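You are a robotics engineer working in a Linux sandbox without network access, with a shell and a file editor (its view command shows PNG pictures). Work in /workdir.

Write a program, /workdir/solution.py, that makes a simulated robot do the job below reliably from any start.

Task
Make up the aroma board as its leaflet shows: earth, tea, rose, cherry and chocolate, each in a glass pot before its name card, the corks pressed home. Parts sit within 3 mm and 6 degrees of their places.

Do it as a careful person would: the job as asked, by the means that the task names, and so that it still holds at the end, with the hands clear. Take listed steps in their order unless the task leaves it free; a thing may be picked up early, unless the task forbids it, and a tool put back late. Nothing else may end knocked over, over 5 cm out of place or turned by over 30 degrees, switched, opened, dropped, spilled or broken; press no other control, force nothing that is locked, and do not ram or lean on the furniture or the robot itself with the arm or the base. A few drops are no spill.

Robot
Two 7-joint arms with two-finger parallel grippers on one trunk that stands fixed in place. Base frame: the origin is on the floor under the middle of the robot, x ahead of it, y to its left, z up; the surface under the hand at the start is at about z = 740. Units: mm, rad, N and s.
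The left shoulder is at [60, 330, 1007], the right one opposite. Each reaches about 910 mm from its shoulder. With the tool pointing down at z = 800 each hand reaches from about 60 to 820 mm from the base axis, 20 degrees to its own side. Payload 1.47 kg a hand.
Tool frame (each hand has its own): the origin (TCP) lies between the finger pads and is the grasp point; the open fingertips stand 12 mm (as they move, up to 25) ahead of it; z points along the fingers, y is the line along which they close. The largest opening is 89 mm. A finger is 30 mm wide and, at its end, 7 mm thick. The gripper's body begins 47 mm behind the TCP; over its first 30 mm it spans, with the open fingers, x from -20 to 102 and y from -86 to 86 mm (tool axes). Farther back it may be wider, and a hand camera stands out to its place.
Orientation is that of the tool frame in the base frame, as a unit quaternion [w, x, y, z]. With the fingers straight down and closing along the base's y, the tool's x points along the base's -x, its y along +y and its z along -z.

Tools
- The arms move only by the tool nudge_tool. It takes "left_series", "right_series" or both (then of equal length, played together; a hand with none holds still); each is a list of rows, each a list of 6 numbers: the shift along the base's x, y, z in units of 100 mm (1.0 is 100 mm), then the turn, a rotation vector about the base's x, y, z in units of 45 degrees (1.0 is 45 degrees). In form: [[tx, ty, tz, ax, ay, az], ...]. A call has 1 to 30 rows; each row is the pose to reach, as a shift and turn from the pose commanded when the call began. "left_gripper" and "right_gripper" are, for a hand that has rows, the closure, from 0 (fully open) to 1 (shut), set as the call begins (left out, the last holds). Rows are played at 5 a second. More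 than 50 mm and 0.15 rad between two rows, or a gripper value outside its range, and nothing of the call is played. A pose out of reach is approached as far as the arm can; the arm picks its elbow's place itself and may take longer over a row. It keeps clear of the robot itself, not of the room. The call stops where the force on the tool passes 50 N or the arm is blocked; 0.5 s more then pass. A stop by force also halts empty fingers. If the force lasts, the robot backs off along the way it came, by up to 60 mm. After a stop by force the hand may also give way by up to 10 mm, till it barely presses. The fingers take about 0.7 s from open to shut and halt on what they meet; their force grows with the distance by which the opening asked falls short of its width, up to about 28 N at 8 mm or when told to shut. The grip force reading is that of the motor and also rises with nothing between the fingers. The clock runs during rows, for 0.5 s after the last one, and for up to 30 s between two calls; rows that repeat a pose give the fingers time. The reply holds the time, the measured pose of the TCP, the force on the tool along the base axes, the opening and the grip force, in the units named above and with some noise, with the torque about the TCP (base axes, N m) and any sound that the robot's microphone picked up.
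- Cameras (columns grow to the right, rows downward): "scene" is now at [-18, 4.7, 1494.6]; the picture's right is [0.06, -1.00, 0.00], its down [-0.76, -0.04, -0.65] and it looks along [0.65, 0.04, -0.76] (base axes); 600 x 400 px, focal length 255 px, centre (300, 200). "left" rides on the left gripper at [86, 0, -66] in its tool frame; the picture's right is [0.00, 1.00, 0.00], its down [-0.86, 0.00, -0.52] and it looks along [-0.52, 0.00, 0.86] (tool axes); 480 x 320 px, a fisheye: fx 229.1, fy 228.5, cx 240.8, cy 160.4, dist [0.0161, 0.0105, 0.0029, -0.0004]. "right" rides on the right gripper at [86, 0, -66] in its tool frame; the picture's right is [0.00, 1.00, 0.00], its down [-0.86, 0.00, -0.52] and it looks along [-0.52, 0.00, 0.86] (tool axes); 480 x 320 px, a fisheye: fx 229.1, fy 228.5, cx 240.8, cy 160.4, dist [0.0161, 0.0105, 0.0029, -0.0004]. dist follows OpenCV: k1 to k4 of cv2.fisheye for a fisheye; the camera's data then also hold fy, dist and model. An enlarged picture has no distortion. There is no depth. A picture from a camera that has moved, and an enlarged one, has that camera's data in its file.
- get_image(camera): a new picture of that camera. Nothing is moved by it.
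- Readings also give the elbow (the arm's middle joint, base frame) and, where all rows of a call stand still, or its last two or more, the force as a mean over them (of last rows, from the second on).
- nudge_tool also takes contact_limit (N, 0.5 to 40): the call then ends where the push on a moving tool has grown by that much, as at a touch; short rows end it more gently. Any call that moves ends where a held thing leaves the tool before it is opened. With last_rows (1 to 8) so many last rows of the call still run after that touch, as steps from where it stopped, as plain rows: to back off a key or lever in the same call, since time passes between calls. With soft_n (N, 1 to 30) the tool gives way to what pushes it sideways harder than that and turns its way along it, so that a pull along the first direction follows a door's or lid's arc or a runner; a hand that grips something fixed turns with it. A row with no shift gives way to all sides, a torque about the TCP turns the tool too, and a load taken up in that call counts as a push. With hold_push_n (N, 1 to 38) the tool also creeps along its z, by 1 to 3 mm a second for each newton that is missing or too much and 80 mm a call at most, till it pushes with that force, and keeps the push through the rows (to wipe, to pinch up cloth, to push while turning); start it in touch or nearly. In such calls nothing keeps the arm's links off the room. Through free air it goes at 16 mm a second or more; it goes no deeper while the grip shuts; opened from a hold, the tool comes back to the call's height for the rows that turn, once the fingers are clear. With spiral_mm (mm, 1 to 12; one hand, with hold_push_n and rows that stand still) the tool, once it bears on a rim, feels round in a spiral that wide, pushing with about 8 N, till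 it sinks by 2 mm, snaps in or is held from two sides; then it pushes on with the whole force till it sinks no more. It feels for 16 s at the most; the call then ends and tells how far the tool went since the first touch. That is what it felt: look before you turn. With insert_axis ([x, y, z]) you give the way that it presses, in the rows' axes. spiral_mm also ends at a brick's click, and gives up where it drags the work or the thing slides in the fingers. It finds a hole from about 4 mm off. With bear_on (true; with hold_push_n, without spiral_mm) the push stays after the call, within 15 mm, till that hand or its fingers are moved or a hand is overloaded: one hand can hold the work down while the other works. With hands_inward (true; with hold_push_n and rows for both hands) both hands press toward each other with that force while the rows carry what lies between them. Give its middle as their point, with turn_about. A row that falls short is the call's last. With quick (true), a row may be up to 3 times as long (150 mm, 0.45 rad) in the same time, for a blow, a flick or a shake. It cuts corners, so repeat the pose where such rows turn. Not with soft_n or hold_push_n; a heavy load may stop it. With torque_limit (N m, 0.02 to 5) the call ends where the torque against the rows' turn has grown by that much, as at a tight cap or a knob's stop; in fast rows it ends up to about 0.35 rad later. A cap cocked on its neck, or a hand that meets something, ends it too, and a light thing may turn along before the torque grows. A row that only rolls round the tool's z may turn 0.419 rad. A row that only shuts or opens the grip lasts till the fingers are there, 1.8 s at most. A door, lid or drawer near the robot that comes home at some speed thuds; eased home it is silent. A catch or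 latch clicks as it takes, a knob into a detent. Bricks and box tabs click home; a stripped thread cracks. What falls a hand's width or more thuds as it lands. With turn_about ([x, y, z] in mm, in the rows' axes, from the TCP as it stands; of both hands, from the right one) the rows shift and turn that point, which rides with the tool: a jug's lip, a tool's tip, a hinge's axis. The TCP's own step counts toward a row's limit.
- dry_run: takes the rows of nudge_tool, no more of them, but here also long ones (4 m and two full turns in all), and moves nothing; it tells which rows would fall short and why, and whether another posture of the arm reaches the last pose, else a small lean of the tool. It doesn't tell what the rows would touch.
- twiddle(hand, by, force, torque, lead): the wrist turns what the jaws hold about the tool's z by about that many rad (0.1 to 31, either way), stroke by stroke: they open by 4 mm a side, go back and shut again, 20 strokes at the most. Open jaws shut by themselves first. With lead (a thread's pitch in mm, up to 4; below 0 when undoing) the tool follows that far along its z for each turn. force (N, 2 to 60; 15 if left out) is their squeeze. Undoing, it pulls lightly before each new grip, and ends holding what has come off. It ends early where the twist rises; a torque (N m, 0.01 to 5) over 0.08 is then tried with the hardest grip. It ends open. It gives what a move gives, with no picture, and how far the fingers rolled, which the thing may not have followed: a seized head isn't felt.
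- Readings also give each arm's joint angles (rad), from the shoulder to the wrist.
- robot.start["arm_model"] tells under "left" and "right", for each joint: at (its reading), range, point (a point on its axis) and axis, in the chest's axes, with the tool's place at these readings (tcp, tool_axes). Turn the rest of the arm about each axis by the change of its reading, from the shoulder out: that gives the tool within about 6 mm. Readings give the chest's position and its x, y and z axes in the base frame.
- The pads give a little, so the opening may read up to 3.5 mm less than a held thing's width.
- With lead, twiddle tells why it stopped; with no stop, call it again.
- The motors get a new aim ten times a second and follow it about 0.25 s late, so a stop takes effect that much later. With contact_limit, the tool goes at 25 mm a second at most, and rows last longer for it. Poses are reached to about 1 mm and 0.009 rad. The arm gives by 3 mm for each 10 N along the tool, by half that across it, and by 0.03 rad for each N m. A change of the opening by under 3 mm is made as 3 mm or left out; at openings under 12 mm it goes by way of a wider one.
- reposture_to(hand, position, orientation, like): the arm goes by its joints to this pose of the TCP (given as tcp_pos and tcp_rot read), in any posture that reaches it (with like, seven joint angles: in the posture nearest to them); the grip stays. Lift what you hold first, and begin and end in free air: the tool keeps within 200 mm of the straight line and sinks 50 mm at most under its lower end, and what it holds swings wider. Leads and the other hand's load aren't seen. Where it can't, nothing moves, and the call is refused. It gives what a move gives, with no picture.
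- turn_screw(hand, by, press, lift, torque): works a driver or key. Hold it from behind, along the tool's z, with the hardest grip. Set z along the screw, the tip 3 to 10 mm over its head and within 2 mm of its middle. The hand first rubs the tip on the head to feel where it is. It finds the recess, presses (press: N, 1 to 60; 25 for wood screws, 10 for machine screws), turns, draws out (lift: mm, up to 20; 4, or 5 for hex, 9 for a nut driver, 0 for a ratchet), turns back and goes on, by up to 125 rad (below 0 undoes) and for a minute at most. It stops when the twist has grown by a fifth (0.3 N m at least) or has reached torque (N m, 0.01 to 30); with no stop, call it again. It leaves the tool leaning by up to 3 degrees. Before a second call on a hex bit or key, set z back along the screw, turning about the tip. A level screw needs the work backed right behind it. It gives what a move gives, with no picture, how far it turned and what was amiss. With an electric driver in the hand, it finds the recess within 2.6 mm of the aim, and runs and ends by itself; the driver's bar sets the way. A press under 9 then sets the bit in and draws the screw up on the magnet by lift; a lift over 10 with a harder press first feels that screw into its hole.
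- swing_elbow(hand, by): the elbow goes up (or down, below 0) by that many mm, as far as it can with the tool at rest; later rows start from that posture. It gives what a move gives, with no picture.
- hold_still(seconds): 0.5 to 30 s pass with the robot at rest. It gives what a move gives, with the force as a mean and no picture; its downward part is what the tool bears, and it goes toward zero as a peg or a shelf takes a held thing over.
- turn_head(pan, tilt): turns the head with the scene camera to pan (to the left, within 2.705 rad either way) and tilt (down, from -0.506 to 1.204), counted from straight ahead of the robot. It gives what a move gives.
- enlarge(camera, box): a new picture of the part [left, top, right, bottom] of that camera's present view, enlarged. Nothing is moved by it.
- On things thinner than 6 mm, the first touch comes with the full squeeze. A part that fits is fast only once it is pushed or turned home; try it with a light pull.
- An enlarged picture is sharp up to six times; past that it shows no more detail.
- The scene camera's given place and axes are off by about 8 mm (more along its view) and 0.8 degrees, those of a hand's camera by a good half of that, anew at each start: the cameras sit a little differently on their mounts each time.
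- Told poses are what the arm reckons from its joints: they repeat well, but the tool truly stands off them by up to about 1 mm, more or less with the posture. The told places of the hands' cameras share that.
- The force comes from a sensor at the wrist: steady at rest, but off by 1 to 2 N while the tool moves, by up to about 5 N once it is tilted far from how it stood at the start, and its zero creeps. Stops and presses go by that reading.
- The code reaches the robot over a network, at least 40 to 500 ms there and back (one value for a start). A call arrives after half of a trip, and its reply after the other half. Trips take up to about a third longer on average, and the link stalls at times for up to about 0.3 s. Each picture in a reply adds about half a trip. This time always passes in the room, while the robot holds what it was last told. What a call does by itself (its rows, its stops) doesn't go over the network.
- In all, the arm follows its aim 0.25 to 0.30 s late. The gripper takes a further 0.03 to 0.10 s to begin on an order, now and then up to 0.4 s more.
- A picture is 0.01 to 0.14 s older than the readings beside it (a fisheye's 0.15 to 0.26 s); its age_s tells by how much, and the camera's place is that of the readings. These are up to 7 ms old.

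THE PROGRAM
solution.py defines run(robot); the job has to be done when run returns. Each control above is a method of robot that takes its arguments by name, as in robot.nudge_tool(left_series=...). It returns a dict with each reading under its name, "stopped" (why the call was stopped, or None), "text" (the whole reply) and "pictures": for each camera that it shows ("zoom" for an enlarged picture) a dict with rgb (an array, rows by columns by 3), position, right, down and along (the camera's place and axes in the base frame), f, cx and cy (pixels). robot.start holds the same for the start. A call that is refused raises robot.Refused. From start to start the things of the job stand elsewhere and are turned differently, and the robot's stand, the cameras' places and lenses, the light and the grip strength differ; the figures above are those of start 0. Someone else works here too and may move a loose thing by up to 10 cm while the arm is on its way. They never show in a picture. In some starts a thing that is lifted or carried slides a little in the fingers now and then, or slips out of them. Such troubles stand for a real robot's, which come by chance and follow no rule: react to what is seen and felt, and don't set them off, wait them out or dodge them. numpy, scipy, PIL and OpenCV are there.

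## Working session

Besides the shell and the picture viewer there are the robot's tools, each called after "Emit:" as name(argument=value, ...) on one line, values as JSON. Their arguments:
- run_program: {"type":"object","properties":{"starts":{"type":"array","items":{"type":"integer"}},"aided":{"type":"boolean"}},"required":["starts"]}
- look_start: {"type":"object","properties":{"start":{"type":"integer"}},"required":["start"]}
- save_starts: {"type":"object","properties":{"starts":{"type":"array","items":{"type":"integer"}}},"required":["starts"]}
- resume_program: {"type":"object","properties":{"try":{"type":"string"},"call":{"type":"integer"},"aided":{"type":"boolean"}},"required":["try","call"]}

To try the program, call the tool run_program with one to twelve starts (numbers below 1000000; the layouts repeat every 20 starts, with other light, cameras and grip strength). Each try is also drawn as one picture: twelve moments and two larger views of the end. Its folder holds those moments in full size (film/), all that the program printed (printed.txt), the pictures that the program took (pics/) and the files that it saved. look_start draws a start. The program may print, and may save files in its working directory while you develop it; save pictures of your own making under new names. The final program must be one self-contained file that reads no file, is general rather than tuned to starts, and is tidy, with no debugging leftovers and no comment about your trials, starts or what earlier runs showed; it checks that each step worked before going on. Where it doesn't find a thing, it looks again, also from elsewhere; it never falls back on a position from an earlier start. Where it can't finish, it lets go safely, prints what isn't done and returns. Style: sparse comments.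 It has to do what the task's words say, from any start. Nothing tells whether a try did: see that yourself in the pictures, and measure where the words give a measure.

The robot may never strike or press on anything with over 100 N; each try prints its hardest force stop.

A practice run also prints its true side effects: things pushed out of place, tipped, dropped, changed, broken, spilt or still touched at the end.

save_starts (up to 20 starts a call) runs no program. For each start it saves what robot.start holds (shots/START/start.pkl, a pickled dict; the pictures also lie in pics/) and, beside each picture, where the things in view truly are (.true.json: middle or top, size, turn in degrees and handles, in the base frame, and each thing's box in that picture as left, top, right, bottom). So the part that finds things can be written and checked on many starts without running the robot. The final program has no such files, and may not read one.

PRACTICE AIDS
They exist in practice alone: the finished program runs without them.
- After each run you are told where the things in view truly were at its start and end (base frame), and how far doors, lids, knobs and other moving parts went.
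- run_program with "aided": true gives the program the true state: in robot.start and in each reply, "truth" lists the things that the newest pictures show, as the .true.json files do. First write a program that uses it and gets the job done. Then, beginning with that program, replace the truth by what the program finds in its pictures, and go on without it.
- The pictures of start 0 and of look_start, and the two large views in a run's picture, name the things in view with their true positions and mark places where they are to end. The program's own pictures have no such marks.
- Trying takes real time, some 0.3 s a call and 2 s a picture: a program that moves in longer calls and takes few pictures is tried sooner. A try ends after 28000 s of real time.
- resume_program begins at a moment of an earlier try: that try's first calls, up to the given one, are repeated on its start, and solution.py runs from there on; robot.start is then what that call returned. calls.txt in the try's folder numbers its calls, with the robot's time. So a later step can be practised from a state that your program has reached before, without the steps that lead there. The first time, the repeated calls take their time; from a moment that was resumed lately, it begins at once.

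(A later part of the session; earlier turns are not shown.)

View /workdir/runs/013_start9/film.png

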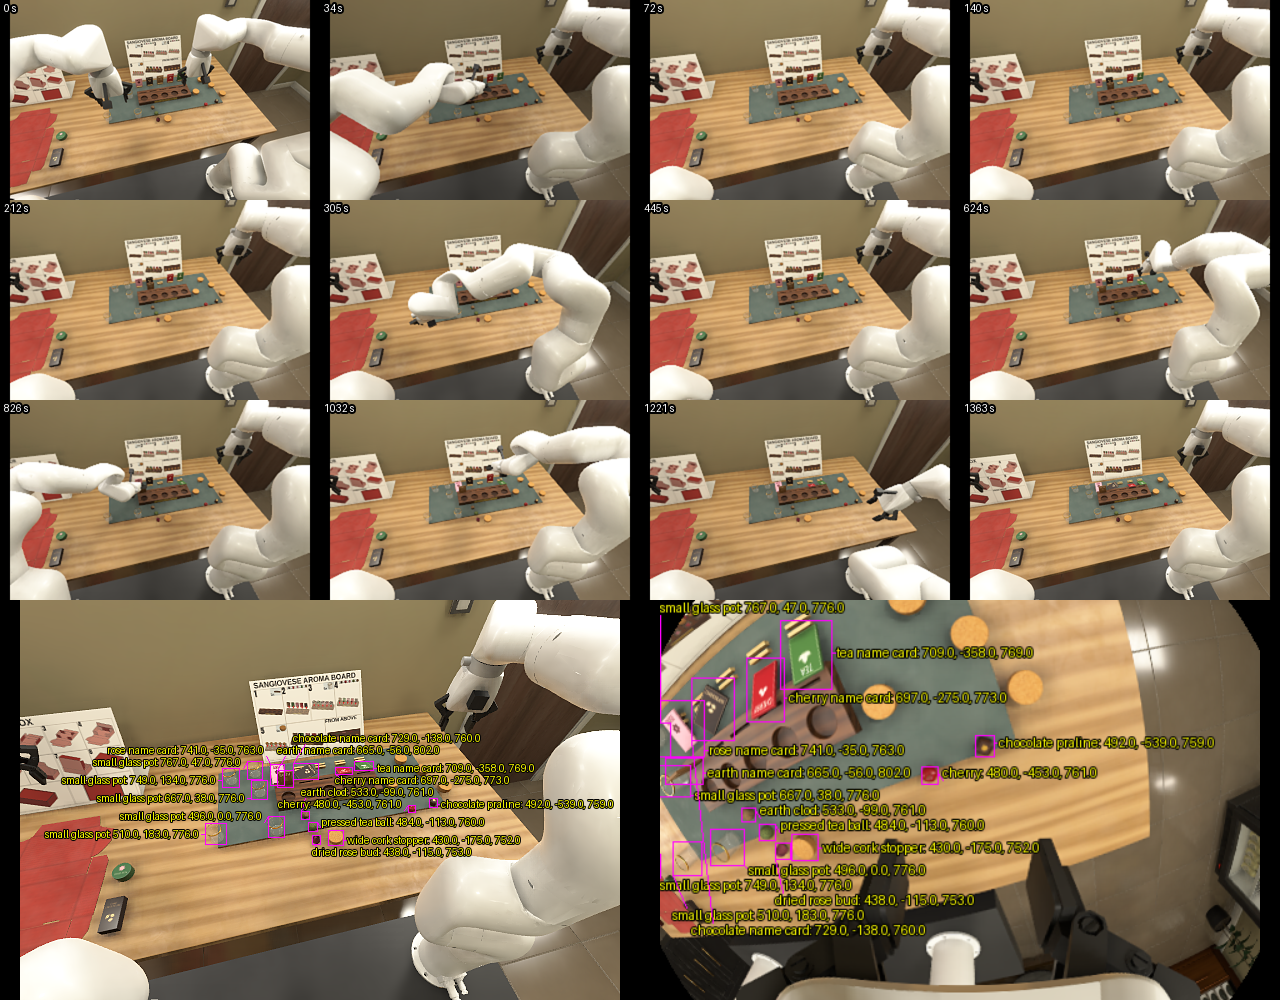

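```bash
cd /workdir; wc -l src/*; cat src/a_base.py src/b_vision.py
```

```text
  145 src/a_base.py
  261 src/b_vision.py
  283 src/c_find.py
  211 src/d_arm.py
  241 src/e_plan.py
  187 src/f_job.py
  414 src/g_job.py
 1742 total
"""Makes up the aroma board: cards, pots, aromas, corks. Units: mm, N, degrees."""
from contextlib import contextmanager, suppress
from dataclasses import dataclass, replace
from functools import lru_cache, partial

import cv2
import numpy as np
from scipy.ndimage import maximum_filter, median_filter
from scipy.optimize import linear_sum_assignment
from scipy.spatial.transform import Rotation

NAMES = ('earth', 'tea', 'rose', 'cherry', 'chocolate')  # left to right, as on the leaflet
X, Y, Z = np.eye(3)

# The kit. The board's frame lies on its top, in the middle of the middle recess.
TABLE_Z, MAT_THICKNESS, BOARD_THICKNESS = 740., 10., 27.5
MAT_HALF = np.array([165., 385.])
PITCH, RECESS_RADIUS, SEAT_DEPTH = 72., 24.4, 16.
SLOT_X, SLOT_LENGTH, SLOT_WIDTH = 55., 51.4, 6.2
BOARD_FRONT, BOARD_BACK, BOARD_END = -35.8, 73.8, 185.
HALF = {'card': np.array([2.5, 25., 40.]), 'pot': np.array([23., 23., 26.]),
        'cork': np.array([23.5, 23.5, 12.]), 'aroma': np.array([12.3, 12.3, 11.5])}
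BORDER_INSET, MOUTH_RADIUS, RIM_Z = 1.8, 20.6, 25.5
PLUG_LENGTH, PLUG_RADIUS = 10., 18.


def unit(v):
    return v / (np.linalg.norm(v, axis=-1, keepdims=True) + 1e-12)


def length(v):
    return np.linalg.norm(v, axis=-1)


def spin(rotvec):
    return Rotation.from_rotvec(rotvec).as_matrix()


def turn(axis, degrees):
    return spin(np.radians(degrees) * np.asarray(axis, float))


def rotvec(R):
    return Rotation.from_matrix(R).as_rotvec()


def angle(a, b):
    return np.degrees(np.arccos(np.clip(unit(a) @ unit(b), -1, 1)))


def apart(a, b):
    """The angle between two poses."""
    return np.degrees(length(rotvec(a.R @ b.R.T)))


def swing(a, b):
    """The smallest rotation that takes direction a to direction b."""
    return turn(unit(np.cross(a, b)), angle(a, b))


def lattice(*reaches, step):
    """Points within these reaches of the origin along x, y and z."""
    axes = [np.arange(-(r // step), r // step + 1) * step for r in reaches]
    return np.stack(np.meshgrid(*axes), -1).reshape(-1, 3)


def shell(low, high, step):
    """Points on the faces of a box."""
    axes = [np.linspace(a, b, int(np.ceil((b - a) / step)) + 1) for a, b in zip(low, high)]
    points = np.stack(np.meshgrid(*axes), -1).reshape(-1, 3)
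    return points[((points == low) | (points == high)).any(1)]


def corners(low, high):
    return np.array([[x, y, z] for x in (low[0], high[0]) for y in (low[1], high[1])
                     for z in (low[2], high[2])], float)


@dataclass
class Pose:
    p: np.ndarray
    R: np.ndarray

    def __matmul__(self, other):
        return Pose(self.p + self.R @ other.p, self.R @ other.R)

    def inverse(self):
        return Pose(-self.R.T @ self.p, self.R.T)

    def shifted(self, by):
        return Pose(self.p + by, self.R)

    def out(self, points):
        return points @ self.R.T + self.p

    def into(self, points):
        return (points - self.p) @ self.R


@dataclass(eq=False)
class Thing:
    kind: str
    pose: Pose
    name: str = ''
    scale: float = 1.
    support: float = 0.
    quality: float = 0.
    likeness: np.ndarray = None
    rim: np.ndarray = None
    sunk: float = 0.  # how much of its foot is hidden in a slot or holder
    close: bool = False  # whether a hand's camera has seen it
    tries: int = 0

    @property
    def p(self):
        return self.pose.p

    @property
    def axis(self):
        return self.pose.R[:, 2]

    @property
    def half(self):
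        return HALF[self.kind] * self.scale

    def hull(self):
        """Points on its surface."""
        if self.kind == 'card':
            return self.pose.out(shell(-self.half, self.half, 10))
        r, _, h = self.half
        foot, neck = (PLUG_RADIUS, PLUG_LENGTH - h) if self.kind == 'cork' else (r, -h / 2)
        rings = [(k * foot, -h) for k in (.25, .5, .75, 1)] + [(r, neck), (r, h / 2), (r, h), (r / 2, h)]
        return self.pose.out(np.vstack([circle(radius, z, 12)[0] for radius, z in rings]))


def circle(radius, z, count):
    a = np.arange(count) * 2 * np.pi / count
    out = np.c_[np.cos(a), np.sin(a), 0 * a]
    return radius * out + z * Z, np.cross(Z, out)


def segment(a, b, count):
    a, b = np.array(a, float), np.array(b, float)
    t = (np.arange(count)[:, None] + 1) / (count + 1)
    return a + t * (b - a), np.tile(unit(b - a), (count, 1))


# ---------------------------------------------------------------- pictures

class View:
    """An enlarged picture. mount corrects the told camera: shift, turn and focal length."""

    def __init__(self, picture, mount):
        u, _, vt = np.linalg.svd(np.array([picture['right'], picture['down'], picture['along']], float).T)
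        self.told = Pose(np.array(picture['position'], float), u @ vt)
        self.told_f = picture['f']
        self.centre = np.array([picture['cx'], picture['cy']]) - .5
        self.rgb = cv2.GaussianBlur(picture['rgb'].astype(np.float32), (0, 0), .8)
        self.blind = np.zeros(self.rgb.shape[:2], np.uint8)
        gx, gy = (cv2.Sobel(np.log(self.rgb + 25), -1, *d, ksize=1) / 2 for d in ((1, 0), (0, 1)))
        self.tensor = np.dstack([(gx * gx - gy * gy).sum(2), (2 * gx * gy).sum(2), (gx * gx + gy * gy).sum(2)])
        self.noise = max(float(np.sqrt(np.median(self.tensor[..., 2]))), .004)
        self.known_directions = {}
        self.correct(mount)

    def correct(self, mount):
        self.pose = self.told @ Pose(mount[:3], spin(mount[3:6]))
        self.eye, self.f = self.pose.p, self.told_f * (1 + mount[6])

    def project(self, points):
        q = self.pose.into(points)
        return q[..., :2] / np.maximum(q[..., 2:], 1) * self.f + self.centre

    def sample(self, image, points, outside=0):
        return lookup(image, self.project(points), outside)

    def sees(self, points):
        return lookup(self.blind, self.project(points), 1, cv2.INTER_NEAREST) == 0

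    def hide(self, points):
        pixels = np.clip(self.project(points), -5000, 5000).round().astype(np.int32)
        cv2.fillConvexPoly(self.blind, cv2.convexHull(pixels), 1)
        self.known_directions = {}

    def pixel(self, point):
        """The width of a pixel at that point."""
        return np.mean(self.pose.into(point)[..., 2]) / self.f

    def directions(self, slack):
        """Per pixel, the doubled angle of the edges within slack pixels, as a vector of length 0 to 1."""
        slack = round(2 * slack) / 2
        if slack not in self.known_directions:
            t = cv2.GaussianBlur(self.tensor * (1 - self.blind[..., None]), (0, 0), max(slack, .8))
            self.known_directions[slack] = t[..., :2] / (t[..., 2:] + 3 * self.noise ** 2)
        return self.known_directions[slack]

    def match(self, directions, centres, points, tangents):
        """How well the edges follow an outline, for each of many places of it."""
        q = (self.pose.into(centres)[:, None] + (points @ self.pose.R)[None]).astype(np.float32)
        t = (tangents @ self.pose.R).astype(np.float32)
        uv = q[..., :2] / np.maximum(q[..., 2:], 1)
        dx, dy = t[:, 0] - uv[..., 0] * t[:, 2], t[:, 1] - uv[..., 1] * t[:, 2]
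        d = lookup(directions, uv * self.f + self.centre)
        return ((d[..., 0] * (dy * dy - dx * dx) - d[..., 1] * 2 * dx * dy) / (dx * dx + dy * dy + 1e-6)).mean(1)

    def measure(self, points, tangents, style, reach):
        """Finds the edge next to each point of an outline."""
        normals = unit(np.cross(points - self.eye, tangents))
        step = self.pixel(points) / 2
        half, inset, shade = style.T[..., None] / [[[step]], [[step]], [[1]]]
        half = np.where(half > 0, np.maximum(half, 2.4), 0)
        reach = np.maximum(np.maximum(reach / step, 3), 1.7 * abs(inset * shade))
        n = int(reach.max())
        m = n + int(max(half.max(), abs(inset).max() + 3)) + 3
        across = points[:, None] + normals[:, None] * (np.arange(-m, m + 1) * step)[None, :, None]
        profile = sum(self.sample(self.rgb, across + tangents[:, None] * k * step) for k in (-4, -2, 0, 2, 4)) / 5
        profile /= profile.mean(1, keepdims=True) + 25
        slope, light = length(profile[:, 2:] - profile[:, :-2]), profile[:, 1:-1].mean(2)
        s, rows = np.meshgrid(np.arange(-n - 1, n + 2.), np.arange(len(points)))

        def at(values, shift):
            return lookup(values, np.dstack([s + m - 1 + shift, rows]))
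        flanks = [np.maximum(shade * (at(light, inset) - at(light, inset + shift)), 0) for shift in (-4, 4)]
        response = (np.sqrt(at(slope, -half) * at(slope, half)) + 3 * np.sqrt(flanks[0] * flanks[1])) / self.noise
        before, here, after = response[:, :-2], response[:, 1:-1], response[:, 2:]
        peaks = here * (here >= before) * (here >= after)
        near = abs(s[:, 1:-1]) / reach
        best = (peaks ** np.where(shade, 2, .5) * np.exp(-near ** 2) * (near <= 1)).argmax(1)
        a, b, c = (v[rows[:, 0], best] for v in (before, peaks, after))
        offsets = (best - n + np.clip((a - c) / np.minimum(2 * (a - 2 * b + c), -1e-6), -.5, .5)) * step
        seen = self.sees(across[:, [m - n, m, m + n]]).all(1)
        return normals, offsets, np.clip(b / 1.5 - .8, 0, 1) * seen, seen


def lookup(image, pixels, outside=0, how=cv2.INTER_LINEAR):
    flat = np.asarray(pixels, np.float32).reshape(-1, 2)
    padded = np.resize(flat, (-(-len(flat) // 512), 512, 2))
    values = cv2.remap(image, padded, None, how, borderValue=outside)
    return values.reshape(-1, *image.shape[2:])[:len(flat)].reshape(*np.shape(pixels)[:-1], *image.shape[2:])


# ---------------------------------------------------------------- outlines and their fit

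def mat_lines(eye):
    a, b, c, d = corners([*-MAT_HALF, 0], [*MAT_HALF, 0])[::2]
    for ends in ((a, b), (b, d), (d, c), (c, a)):
        yield *segment(*ends, 40), 0, 0


def board_lines(eye):
    for k in range(-2, 3):
        points, tangents = circle(RECESS_RADIUS, 0, 24)
        yield points + k * PITCH * Y, tangents, 0, 0
        a, b = (np.array([SLOT_X, k * PITCH + side * SLOT_LENGTH / 2, 0]) for side in (-1, 1))
        yield *segment(a, b, 8), SLOT_WIDTH / 2 * X, 0
        for end in (a, b):
            yield *segment(end - 2.5 * X, end + 2.5 * X, 2), 0, 0
    for x in (BOARD_FRONT, BOARD_BACK):
        yield *segment([x, -BOARD_END, 0], [x, BOARD_END, 0], 24), 0, 0
    for y in (-BOARD_END, BOARD_END):
        yield *segment([BOARD_FRONT, y, 0], [BOARD_BACK, y, 0], 10), 0, 0


def card_lines(eye):
    t, w, h = HALF['card']
    face = np.copysign(t, eye[0])
    facing = abs(unit(eye - face * X)[0]) > .1
    for side in (-1, 1):
        if facing:
            yield *segment([face, side * w, -h], [face, side * w, h], 20), 0, -side * BORDER_INSET * Y
        if side * eye[1] > w + 15:
            yield *segment([-face, side * w, -h], [-face, side * w, h], 14), 0, 0
        if facing or side * eye[2] > h + 20:
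            yield *segment([face, -w, side * h], [face, w, side * h], 10), 0, -side * BORDER_INSET * Z
        if side * eye[2] > h + 20:
            yield *segment([-face, -w, side * h], [-face, w, side * h], 12), 0, 0
            for y in (-w, w):
                yield *segment([-t, y, side * h], [t, y, side * h], 3), 0, 0


def pot_lines(eye):
    """The gilt band, from the mouth to its outer edge."""
    inner, tangents = circle(MOUTH_RADIUS, RIM_Z, 48)
    outer = circle(MOUTH_RADIUS + 2.55, RIM_Z - .8, 48)[0]
    outer[:, 2] -= 2.9 * (((eye - outer) * outer)[:, :2].sum(1) > 0)
    yield (inner + outer) / 2, tangents, (outer - inner) / 2, 0


def cork_lines(eye):
    """The edges are rounded, so they show about a millimetre within the cork's ends."""
    r, _, h = HALF['cork'] - [.2, 0, 1]
    neck = PLUG_LENGTH - h
    for radius, z, outward, count in ((r, h, 1, 48), (r, neck, -1, 48), (PLUG_RADIUS, -h, -1, 36)):
        points, tangents = circle(radius, z, count)
        ray = unit(eye - points)
        shown = (outward * ray[:, 2] > 0) | ((ray * np.cross(tangents, Z)).sum(1) > .12)
        if z < neck < eye[2]:
            shown &= length((points + ray * (neck - z) / ray[:, 2:])[:, :2]) > r + 1
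        yield points[shown], tangents[shown], 0, 0
    if length(eye[:2]) > max(2 * r, .4 * abs(eye[2])):
        for side in (-1, 1):
            edge = turn(Z, side * np.degrees(np.arccos(r / length(eye[:2])))) @ unit(eye * [1, 1, 0]) * r
            yield *segment(edge + neck * Z, edge + h * Z, 4), 0, 0


def aroma_lines(eye):
    R = swing(Z, eye)
    points, tangents = circle(HALF['aroma'][0], 0, 32)
    yield points @ R.T, tangents @ R.T, 0, 0


LINES = {'mat': mat_lines, 'board': board_lines, 'card': card_lines, 'pot': pot_lines, 'cork': cork_lines,
         'aroma': aroma_lines}


def outline(thing, eye):
    """Points on the thing's edges as seen from eye, their tangents and their style. That is the half width
    of a band, how far a thin printed line lies beside the edge, and whether that is light (1) or dark (-1)."""
    eye, parts = thing.pose.into(eye), []
    ink = {'rose': -1, '': 0}.get(thing.name, 1)
    for points, tangents, band, line in LINES[thing.kind](eye):
        normals = unit(np.cross(points - eye, tangents))
        half, inset = abs((normals * band).sum(1)), (normals * line).sum(1)
        parts.append((points, tangents, np.c_[half, inset, ink * (abs(inset) > .8)]))
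    points, tangents, style = (np.concatenate(p) for p in zip(*parts))
    shown = points[:, 2] > (thing.sunk - thing.half[2] if thing.sunk else -np.inf)
    return thing.pose.out(points[shown] * thing.scale), tangents[shown] @ thing.pose.R.T, style[shown]


def robust_step(J, r, weight, width, prior_J, prior_r):
    step = np.zeros(J.shape[1])
    for scale in (4, 2, 1, 1):
        w = weight / (1 + ((r - J @ step) / (width * scale)) ** 2) ** 2 / width ** 2 / 4
        step = np.linalg.solve(J.T @ (J * w[:, None]) + prior_J.T @ prior_J, J.T @ (w * r) + prior_J.T @ prior_r)
    return step


def fit(views, thing, play, reach=3., frame=np.eye(3), prior=None, mount=None):
    """Fits the thing to the edges in the views. play: how far it may shift and turn from prior along
    frame's axes. The arm's true place varies, so all views but the last may be a little off.
    If mount is given, that correction of the views' camera is fitted too, in place."""
    thing, prior = replace(thing), prior or thing.pose
    lumpy = thing.kind == 'aroma'
    slips = np.zeros((len(views), 3))
    spread = np.r_[play[:3], np.radians(play[3:]), .08 if lumpy else 1e-4,
                   [1e-6] * 7 if mount is None else [8, 8, 12, .015, .015, .015, .003],
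                   np.ones(slips.size - 3), [1e-4] * 3]
    prior_J = np.eye(len(spread))
    prior_J[:3, :3] = prior_J[3:6, 3:6] = frame.T
    prior_J /= spread[:, None]
    for share in (1, .7, .45, .3, .2, .2):
        rows = []
        for i, view in enumerate(views):
            points, tangents, style = outline(thing, view.eye - slips[i])
            width = max(.5 * view.pixel(points), .8 if lumpy else .15)
            arm, ray, R = points - thing.p, points - view.eye, view.pose.R
            normals, offsets, weight, seen = view.measure(points + slips[i], tangents, style,
                                                          max(reach * share, 3 * width))
            J = np.c_[normals, np.cross(arm, normals), (arm * normals).sum(1),
                      -normals @ R, -np.cross(ray, normals) @ R, ((ray @ R) * (normals @ R))[:, :2].sum(1),
                      np.kron(np.eye(len(views))[i], normals)]
            rows.append((J, offsets, weight, seen, np.full(len(J), width), np.full(len(J), i)))
        J, offsets, weight, seen, width, which = (np.concatenate(v) for v in zip(*rows))
        off = np.r_[prior.p - thing.p, rotvec(prior.R @ thing.pose.R.T), 1 - thing.scale,
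                    np.zeros(7) if mount is None else -mount, -slips.ravel()]
        step = robust_step(J, offsets, weight, np.maximum(width, reach * share / 5), prior_J, prior_J @ off)
        thing.pose = Pose(thing.p + step[:3], spin(step[3:6]) @ thing.pose.R)
        thing.scale *= 1 + step[6]
        slips += step[14:].reshape(-1, 3)
        if mount is not None:
            mount += step[7:14]
            for view in views:
                view.correct(mount)
    hits = np.bincount(which, weight * (abs(offsets - J @ step) < 2 * width))
    thing.support = (hits / np.maximum(np.bincount(which, seen), np.minimum(np.bincount(which) / 2, 50))).min()
    return thing


def follows(view, thing):
    """How closely the picture's edges follow the thing's outline, from 0 to 1."""
    points, tangents, _ = outline(thing, view.eye)
    directions = view.directions(max(1, round(.8 / view.pixel(points))))
    return view.match(directions, thing.p[None], points - thing.p, tangents)[0] / max(view.sees(points).mean(), .75)


def seek(views, thing, shifts, turns, play, frame=np.eye(3), site=None):
    """Fits the thing from those of its shifts and turns that match the views best. With a site, it lies on its ground."""
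    pivot, starts = outline(thing, views[-1].eye)[0].mean(0), []
    for R in turns:
        turned = replace(thing, pose=Pose(pivot + R @ (thing.p - pivot), R @ thing.pose.R))
        moves = shifts + site.lift(turned.hull() + (shifts * [1, 1, 0])[:, None])[:, None] * Z if site else shifts
        scores = -.003 * length(shifts) - .03 * length(rotvec(R))
        for view in views:
            points, tangents, _ = outline(turned, view.eye)
            directions = view.directions(1 / view.pixel(thing.p))
            scores += view.match(directions, turned.p + moves, points[::2] - turned.p, tangents[::2]) / len(views)
        starts.append((scores.max(), replace(turned, pose=turned.pose.shifted(moves[scores.argmax()]))))
    chosen = []
    for _, start in sorted(starts, key=lambda s: -s[0]):
        if len(chosen) < 3 or len(chosen) < 8 and all(apart(start.pose, other.pose) > 9 for other in chosen):
            chosen.append(start)

    def merit(t):
        astray = .005 * length(t.p - thing.p) + (.05 * max(abs(site.lift(t.hull())) - 2, 0) if site else 0)
        return t.support + np.mean([follows(v, t) for v in views]) - astray
    return max((fit(views, start, play, 2.5, frame) for start in [thing, *chosen]), key=merit)
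```

```bash
cd /workdir; cat src/c_find.py
```

```text
# ---------------------------------------------------------------- finding things

# Colours as log red/green, log blue/green and log brightness, all relative to the mat.
WOOD_TINT, TINT_SPREAD = np.array([.33, -.28, .35]), np.array([.15, .11, .3])
TINTS = {'card': {'earth': [(.46, -.43, -.45)], 'tea': [(-.21, -.57, -.55)], 'rose': [(.51, .08, .04)],
                  'cherry': [(1.5, .05, -.55)], 'chocolate': [(.38, -.15, -1.2)]},
         'aroma': {'earth': [(.37, -.25, -.08)], 'tea': [(.04, -.46, -.2)], 'rose': [(.82, .2, -.6), (.55, .2, .35)],
                   'cherry': [(1.5, .05, -.45), (1.15, .07, -.2)],
                   'chocolate': [(.4, -.1, -.55), (.44, -.28, -1.15), (.44, -.5, -.65)]}}


def grid(low, high, step):
    x, y = np.meshgrid(np.arange(low[0], high[0], step), np.arange(low[1], high[1], step), indexing='ij')
    return np.dstack([x, y, 0 * x])


def find_mat(view):
    """The grey-green patch on the wooden table, or None."""
    step, low = 3, np.array([250, -1000])
    points = grid(low, [950, 1000], step) + (TABLE_Z + MAT_THICKNESS) * Z
    seen, rgb = view.sees(points), view.sample(view.rgb, points) + 1
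    if not seen.any():
        return None
    redness = rgb[..., 0] / rgb[..., 2]
    r, g, b = np.moveaxis(rgb / np.median(rgb[seen & (redness >= np.median(redness[seen]))], 0), -1, 0)
    mask = (seen & (r < .82 * g) & (r > .5 * g) & (b > 1.12 * g) & (g > .35) & (g < 1)).astype(np.uint8)
    mask = cv2.morphologyEx(cv2.medianBlur(mask, 7), cv2.MORPH_CLOSE, np.ones((9, 9), np.uint8))
    blobs = cv2.findContours(mask, cv2.RETR_EXTERNAL, cv2.CHAIN_APPROX_SIMPLE)[0]
    if not blobs:
        return None
    (y, x), size, tilt = cv2.minAreaRect(max(blobs, key=cv2.contourArea))
    if (abs(np.sort(size) * step / 2 - MAT_HALF) > 30).any():
        return None
    start = Pose(np.r_[low + step * np.array([x, y]), points[0, 0, 2]], turn(Z, (45 - tilt) % 90 - 45))
    return fit([view], Thing('mat', start), [20, 20, 10, .01, .01, 3], 15)


@dataclass
class Site:
    mat: Thing
    board: Thing = None
    holders: tuple = ()

    def beyond_mat(self, points):
        return (abs(self.mat.pose.into(points)[..., :2]) - MAT_HALF).max(-1)

    def beyond_board(self, points):
        x, y, _ = np.moveaxis(self.board.pose.into(points), -1, 0)
        return np.maximum(np.maximum(BOARD_FRONT - x, x - BOARD_BACK), abs(y) - BOARD_END)

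    def ground(self, points, margin=0.):
        """The height of the table, the mat or the board, whichever is highest within that margin."""
        base = self.board.p[2] - BOARD_THICKNESS - MAT_THICKNESS * (self.beyond_mat(points) > margin)
        return np.where(self.beyond_board(points) > margin, base, self.board.p[2])

    def lift(self, hull, doubt=1.5):
        """How far a thing has to go up to lie on the ground, whose steps are in doubt by so much."""
        return (self.ground(hull, -doubt) - hull[..., 2]).max(-1)

    def on_mat(self, view, step):
        points = self.mat.pose.out(grid(-MAT_HALF, MAT_HALF, step).reshape(-1, 3))
        return points[view.sees(points)]

    def white(self, view):
        """The mat's colour in a view, to take the camera's cast and exposure out of other colours."""
        points = self.on_mat(view, 6)
        rgb = view.sample(view.rgb, points[self.beyond_board(points) > 15]) + 1
        if len(rgb) < 30:
            wood = np.exp([WOOD_TINT[0], 0, WOOD_TINT[1]])
            return np.median(view.rgb[view.blind == 0], 0) / (wood / wood.mean() * np.exp(WOOD_TINT[2]))
        redness = rgb[:, 0] / rgb[:, 1]
        return np.median(rgb[redness <= np.median(redness)], 0)


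def find_board(view, site):
    centres = site.on_mat(view, 5) + BOARD_THICKNESS * Z
    if not len(centres):
        return None
    directions, best = view.directions(2.5 / view.pixel(site.mat.p)), (0, None)
    for yaw in np.arange(-24, 25, 2):
        R = site.mat.pose.R @ turn(Z, yaw)
        points, tangents, _ = outline(Thing('board', Pose(np.zeros(3), R)), 1000 * Z)
        scores = view.match(directions, centres, points[::3], tangents[::3])
        if scores.max() > best[0]:
            best = scores.max(), Pose(centres[scores.argmax()], R)
    board = best[1] and fit([view], Thing('board', best[1]), [20, 20, 8, .01, .01, 5], 6)
    return board if board and board.support > .3 else None


def board_near(view, board, within, play=(8, 8, 2, .01, .01, 3)):
    """The board in a view, sought about where it was."""
    centres = board.p + grid([-within] * 2, [within + 1] * 2, 4).reshape(-1, 3)
    directions, best = view.directions(2 / view.pixel(board.p)), (-1, None)
    for yaw in np.arange(-1, 1.1, 10 / within) * within / 8:
        R = turn(Z, yaw) @ board.pose.R
        points, tangents, _ = outline(Thing('board', Pose(np.zeros(3), R)), 1000 * Z)
        scores = view.match(directions, centres, points[::2], tangents[::2])
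        if scores.max() > best[0]:
            best = scores.max(), Pose(centres[scores.argmax()], R)
    return fit([view], replace(board, pose=best[1]), play, 6)


def postures(kind, site, upset):
    """The ways in which such a thing may rest; there are more of them after a fall."""
    def leaning(tilt, count):
        return [turn(Z, yaw) @ turn(Y, tilt) for yaw in np.arange(count) * 360 / count]
    if kind == 'pot':
        return [np.eye(3)] + leaning(20, 8) + leaning(90, 24)[:12]
    if kind == 'cork':
        return [np.eye(3)] + leaning(20, 8) + leaning(35, 8) + (leaning(90, 16) + leaning(180, 1)) * upset
    if kind == 'card':
        toppled = leaning(90, 36)[:18] + [R for tilt in (72, 56, 32) for R in leaning(tilt, 36)]
        toppled += [R @ turn(Z, 32) for R in leaning(90, 36)]
        return [site.board.pose.R @ turn(Z, yaw) for yaw in range(-30, 31, 10)] + toppled * upset
    return [np.eye(3)]


def standing(kind, pose, name=''):
    return Thing(kind, pose, name, sunk=SEAT_DEPTH * (kind == 'card' and pose.R[2, 2] > .97))


def fallen(thing):
    return thing.kind == 'card' and not thing.sunk


def candidates(view, site, kind, turns, places, step):
    """Fits of the outlines that match best on a grid of places."""
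    inside = view.sees(places + site.mat.p[2] * Z)
    if not inside.any():
        return []
    spots, middle = places[inside], places[inside].mean(0) + site.mat.p[2] * Z
    directions = view.directions(.4 * step / view.pixel(middle))
    scores, heights = np.zeros((2, len(turns), *inside.shape))
    for score, height, R in zip(scores, heights, turns):
        shape = standing(kind, Pose(np.zeros(3), R))
        facing = R[:, 2] * (-1 if R[2, 2] < -.5 else 1)
        points, tangents, _ = outline(shape, 1000 * facing if kind in ('pot', 'cork') else view.eye - middle)
        hull = shape.pose.out(corners(-shape.half, shape.half)) if kind == 'card' else shape.hull()[::5]
        height[inside] = site.lift(spots[:, None] + hull, 6)
        centres = spots + height[inside][:, None] * Z
        afloat = centres[:, 2] + hull[:, 2].min() - site.ground(spots)
        score[inside] = view.match(directions, centres, points[::2], tangents[::2]) * (afloat < 4)
        if kind in ('pot', 'cork'):
            score[inside] *= abs(unit(view.eye - centres) @ facing) > .3
    scores[1:] -= .04 * (kind != 'card')
    best, found = scores.max(0), []
    peaks = np.argwhere((best == maximum_filter(best, 2 * int(9 / step) + 1)) & (best > .35))
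    for i, j in sorted(peaks, key=lambda ij: -best[tuple(ij)])[:20]:
        k = scores[:, i, j].argmax()
        start = standing(kind, Pose(places[i, j] + heights[k, i, j] * Z, turns[k]))
        lean = .01 if kind == 'aroma' else 2 if start.axis[2] > .99 else 6
        found.append(fit([view], start, [8, 8, 1.5, lean, lean, 10], step + 1))
    return found


def tint(view, points, white):
    rgb = (view.sample(view.rgb, points) + 5) / white
    return np.log(np.stack([rgb[:, 0] / rgb[:, 1], rgb[:, 2] / rgb[:, 1], rgb.mean(1)], 1))


def face_of(thing, eye):
    """Points spread over the side of the thing that shows its colour."""
    spots = np.vstack([circle(r, 0, 16)[0] for r in (.25, .45, .62, .78)])
    if thing.kind == 'aroma':
        return thing.p + thing.half[0] * spots @ swing(Z, eye - thing.p).T
    if thing.kind == 'card':
        return thing.pose.out((spots[:, [2, 0, 1]] + np.sign(thing.pose.into(eye)[0]) * X) * thing.half)
    return thing.pose.out((spots + np.sign(thing.pose.into(eye)[2]) * Z) * thing.half)


def likeness(tints, kind):
    """For each name, how much of the thing has its colour."""
    return np.array([np.exp(-(((tints[:, None] - TINTS[kind][name]) / TINT_SPREAD) ** 2).sum(2).min(1) / 2).mean()
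                     for name in NAMES])


def gilding(view, pot):
    """The share of the rim that is yellower or brighter than what lies on both sides of it."""
    points, tangents, style = outline(pot, view.eye)
    aside = (style[:, 0] + max(.8, 2 * view.pixel(points)))[:, None] * unit(np.cross(points - view.eye, tangents))
    rim, gold = view.sample(view.rgb, points), np.array([[.3, .7, -1], [.2, .8, 0]]).T
    inner, outer = ((rim - view.sample(view.rgb, points + side * aside)) @ gold for side in (-1, 1))
    return (np.minimum(inner, outer).max(1) > 4).mean()


def face_up(view, pot, white):
    """A lying pot's rim fits both ways round; the pale glass shows on which side its body lies."""
    other = replace(pot, pose=pot.pose @ Pose(2 * RIM_Z * Z, turn(X, 180)))
    body = np.vstack([circle(12, z, 8)[0] for z in (-20, -10, 0)])

    def glassiness(p):
        points = p.pose.out(body)
        tints = tint(view, points, white)
        bare = np.array([np.zeros(3), WOOD_TINT])
        return np.median(length((tints[:, None] - bare) * [1, 1.5, .3]).min(1)) * view.sees(points).mean()
    return max(pot, other, key=glassiness)


def print_on_top(view, card):
    """The card with its axis toward the printed end; the other end is blank."""
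    face = lattice(0, 18, 10, step=2) + np.sign(card.pose.into(view.eye)[0]) * card.half[0] * X
    ends = [card.pose.out(face + z * Z) for z in (24, -24)]
    top, foot = ((view.sample(view.tensor, end)[:, 2] * view.sees(end)).sum() / (view.sees(end).sum() + 1) for end in ends)
    return replace(card, pose=card.pose @ Pose(np.zeros(3), turn(X, 180 * (foot > top))))


def judged(view, thing, white):
    """The thing with its quality, from its edges and its colour."""
    tints = tint(view, face_of(thing, view.eye), white)
    _, blue, bright = np.median(tints, 0)
    corky = blue < -.35 and bright > -.1
    quality, facing = follows(view, thing), unit(view.eye - thing.p) @ thing.axis
    if thing.kind == 'pot':
        lying = thing.axis[2] < .5
        quality = (.7 * quality + .4 * gilding(view, thing) - .1 * lying) * (abs(facing) > .25 and not corky)
        thing = face_up(view, thing, white) if lying else thing
    elif thing.kind == 'cork':
        quality *= (1.1 if thing.axis[2] > .5 else 1) * (corky and abs(facing) > .25)
    else:
        thing.likeness = likeness(tints, thing.kind)
        thing.name = NAMES[thing.likeness.argmax()]
        quality *= min(1, .4 + 2 * thing.likeness.max()) * (1.1 if thing.kind == 'card' else 1)
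        thing = print_on_top(view, thing) if fallen(thing) else thing
    return replace(thing, quality=quality)


def covers(view, front, behind):
    """Whether the second thing's place in the picture is already explained by the first."""
    hull = cv2.convexHull(view.project(front.hull()).astype(np.float32))
    spot = view.project(outline(behind, view.eye)[0].mean(0))
    inside = cv2.pointPolygonTest(hull, tuple(spot.astype(float)), True) * view.pixel(front.p)
    if front.kind == 'pot' and behind.kind != 'pot' and behind.quality > .7:
        return length(front.p - behind.p) < 25
    return inside > (-8 if front.kind == behind.kind == 'pot' else -1)


def find_things(view, site, kinds, middle, half, upset):
    """The things of these kinds in a part of the table, the surest first."""
    step = 4 if view.pixel(middle) > .7 else 3
    places, white = grid(middle[:2] - half, middle[:2] + half, step), site.white(view)
    found = [judged(view, thing, white) for kind in kinds
             for thing in candidates(view, site, kind, postures(kind, site, kind in upset), places, step)]
    for thing in found:
        thing.quality -= .15 * (site.beyond_board(thing.p) < 8 and not fallen(thing))
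    kept = []
    for thing in sorted(found, key=lambda t: -t.quality - .3 * (t.kind == 'card')):
        if min(thing.quality, thing.support) > .45 and not any(covers(view, other, thing) for other in kept):
            kept.append(thing)
    return kept


def name_them(things, names):
    """The things that best match these names, one each."""
    if not things:
        return []
    merit = np.array([[t.quality + t.likeness[NAMES.index(n)] for n in names] for t in things])
    pairs = [(things[i], names[j]) for i, j in zip(*linear_sum_assignment(-merit))]
    for thing, name in pairs:
        thing.name = name
    return [thing for thing, name in pairs if thing.likeness[NAMES.index(name)] > .08]


def tilts(most, step):
    """Turns that tip the z axis by up to most degrees, about step apart."""
    return [turn(turn(Z, yaw) @ Y, tilt) for tilt in np.arange(0, most + 1, step)
            for yaw in np.linspace(0, 360, max(1, round(360 * np.sin(np.radians(tilt)) / step)), endpoint=False)]


def pin_down(views, thing, site):
    """The thing's pose from close views, sought widely about the given one."""
    R, reach = thing.pose.R, lattice(12, 12, 2, step=2)
    if thing.kind == 'aroma':
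        return seek(views, thing, reach, [np.eye(3)], [8, 8, 2, .01, .01, .01])
    if thing.kind != 'card':
        return seek(views, thing, reach, [R @ t @ R.T for t in tilts(42, 7)], [8, 8, 2, 6, 6, 6], site=site)
    if thing.sunk:
        turns = [turn(Z, yaw) for yaw in range(-18, 19, 3)]
        return seek(views, thing, lattice(10, 10, 0, step=1), turns, [8, 8, 1, 2, 2, 10])
    turns = [turn(Z, yaw) @ R @ turn(Y, a) @ turn(Z, b) @ R.T
             for yaw in (-6, 0, 6) for a in range(-18, 19, 6) for b in (-24, -12, 0, 12, 24)]
    return seek(views, thing, reach, turns, [8, 8, 3, 6, 6, 6], site=site)
```

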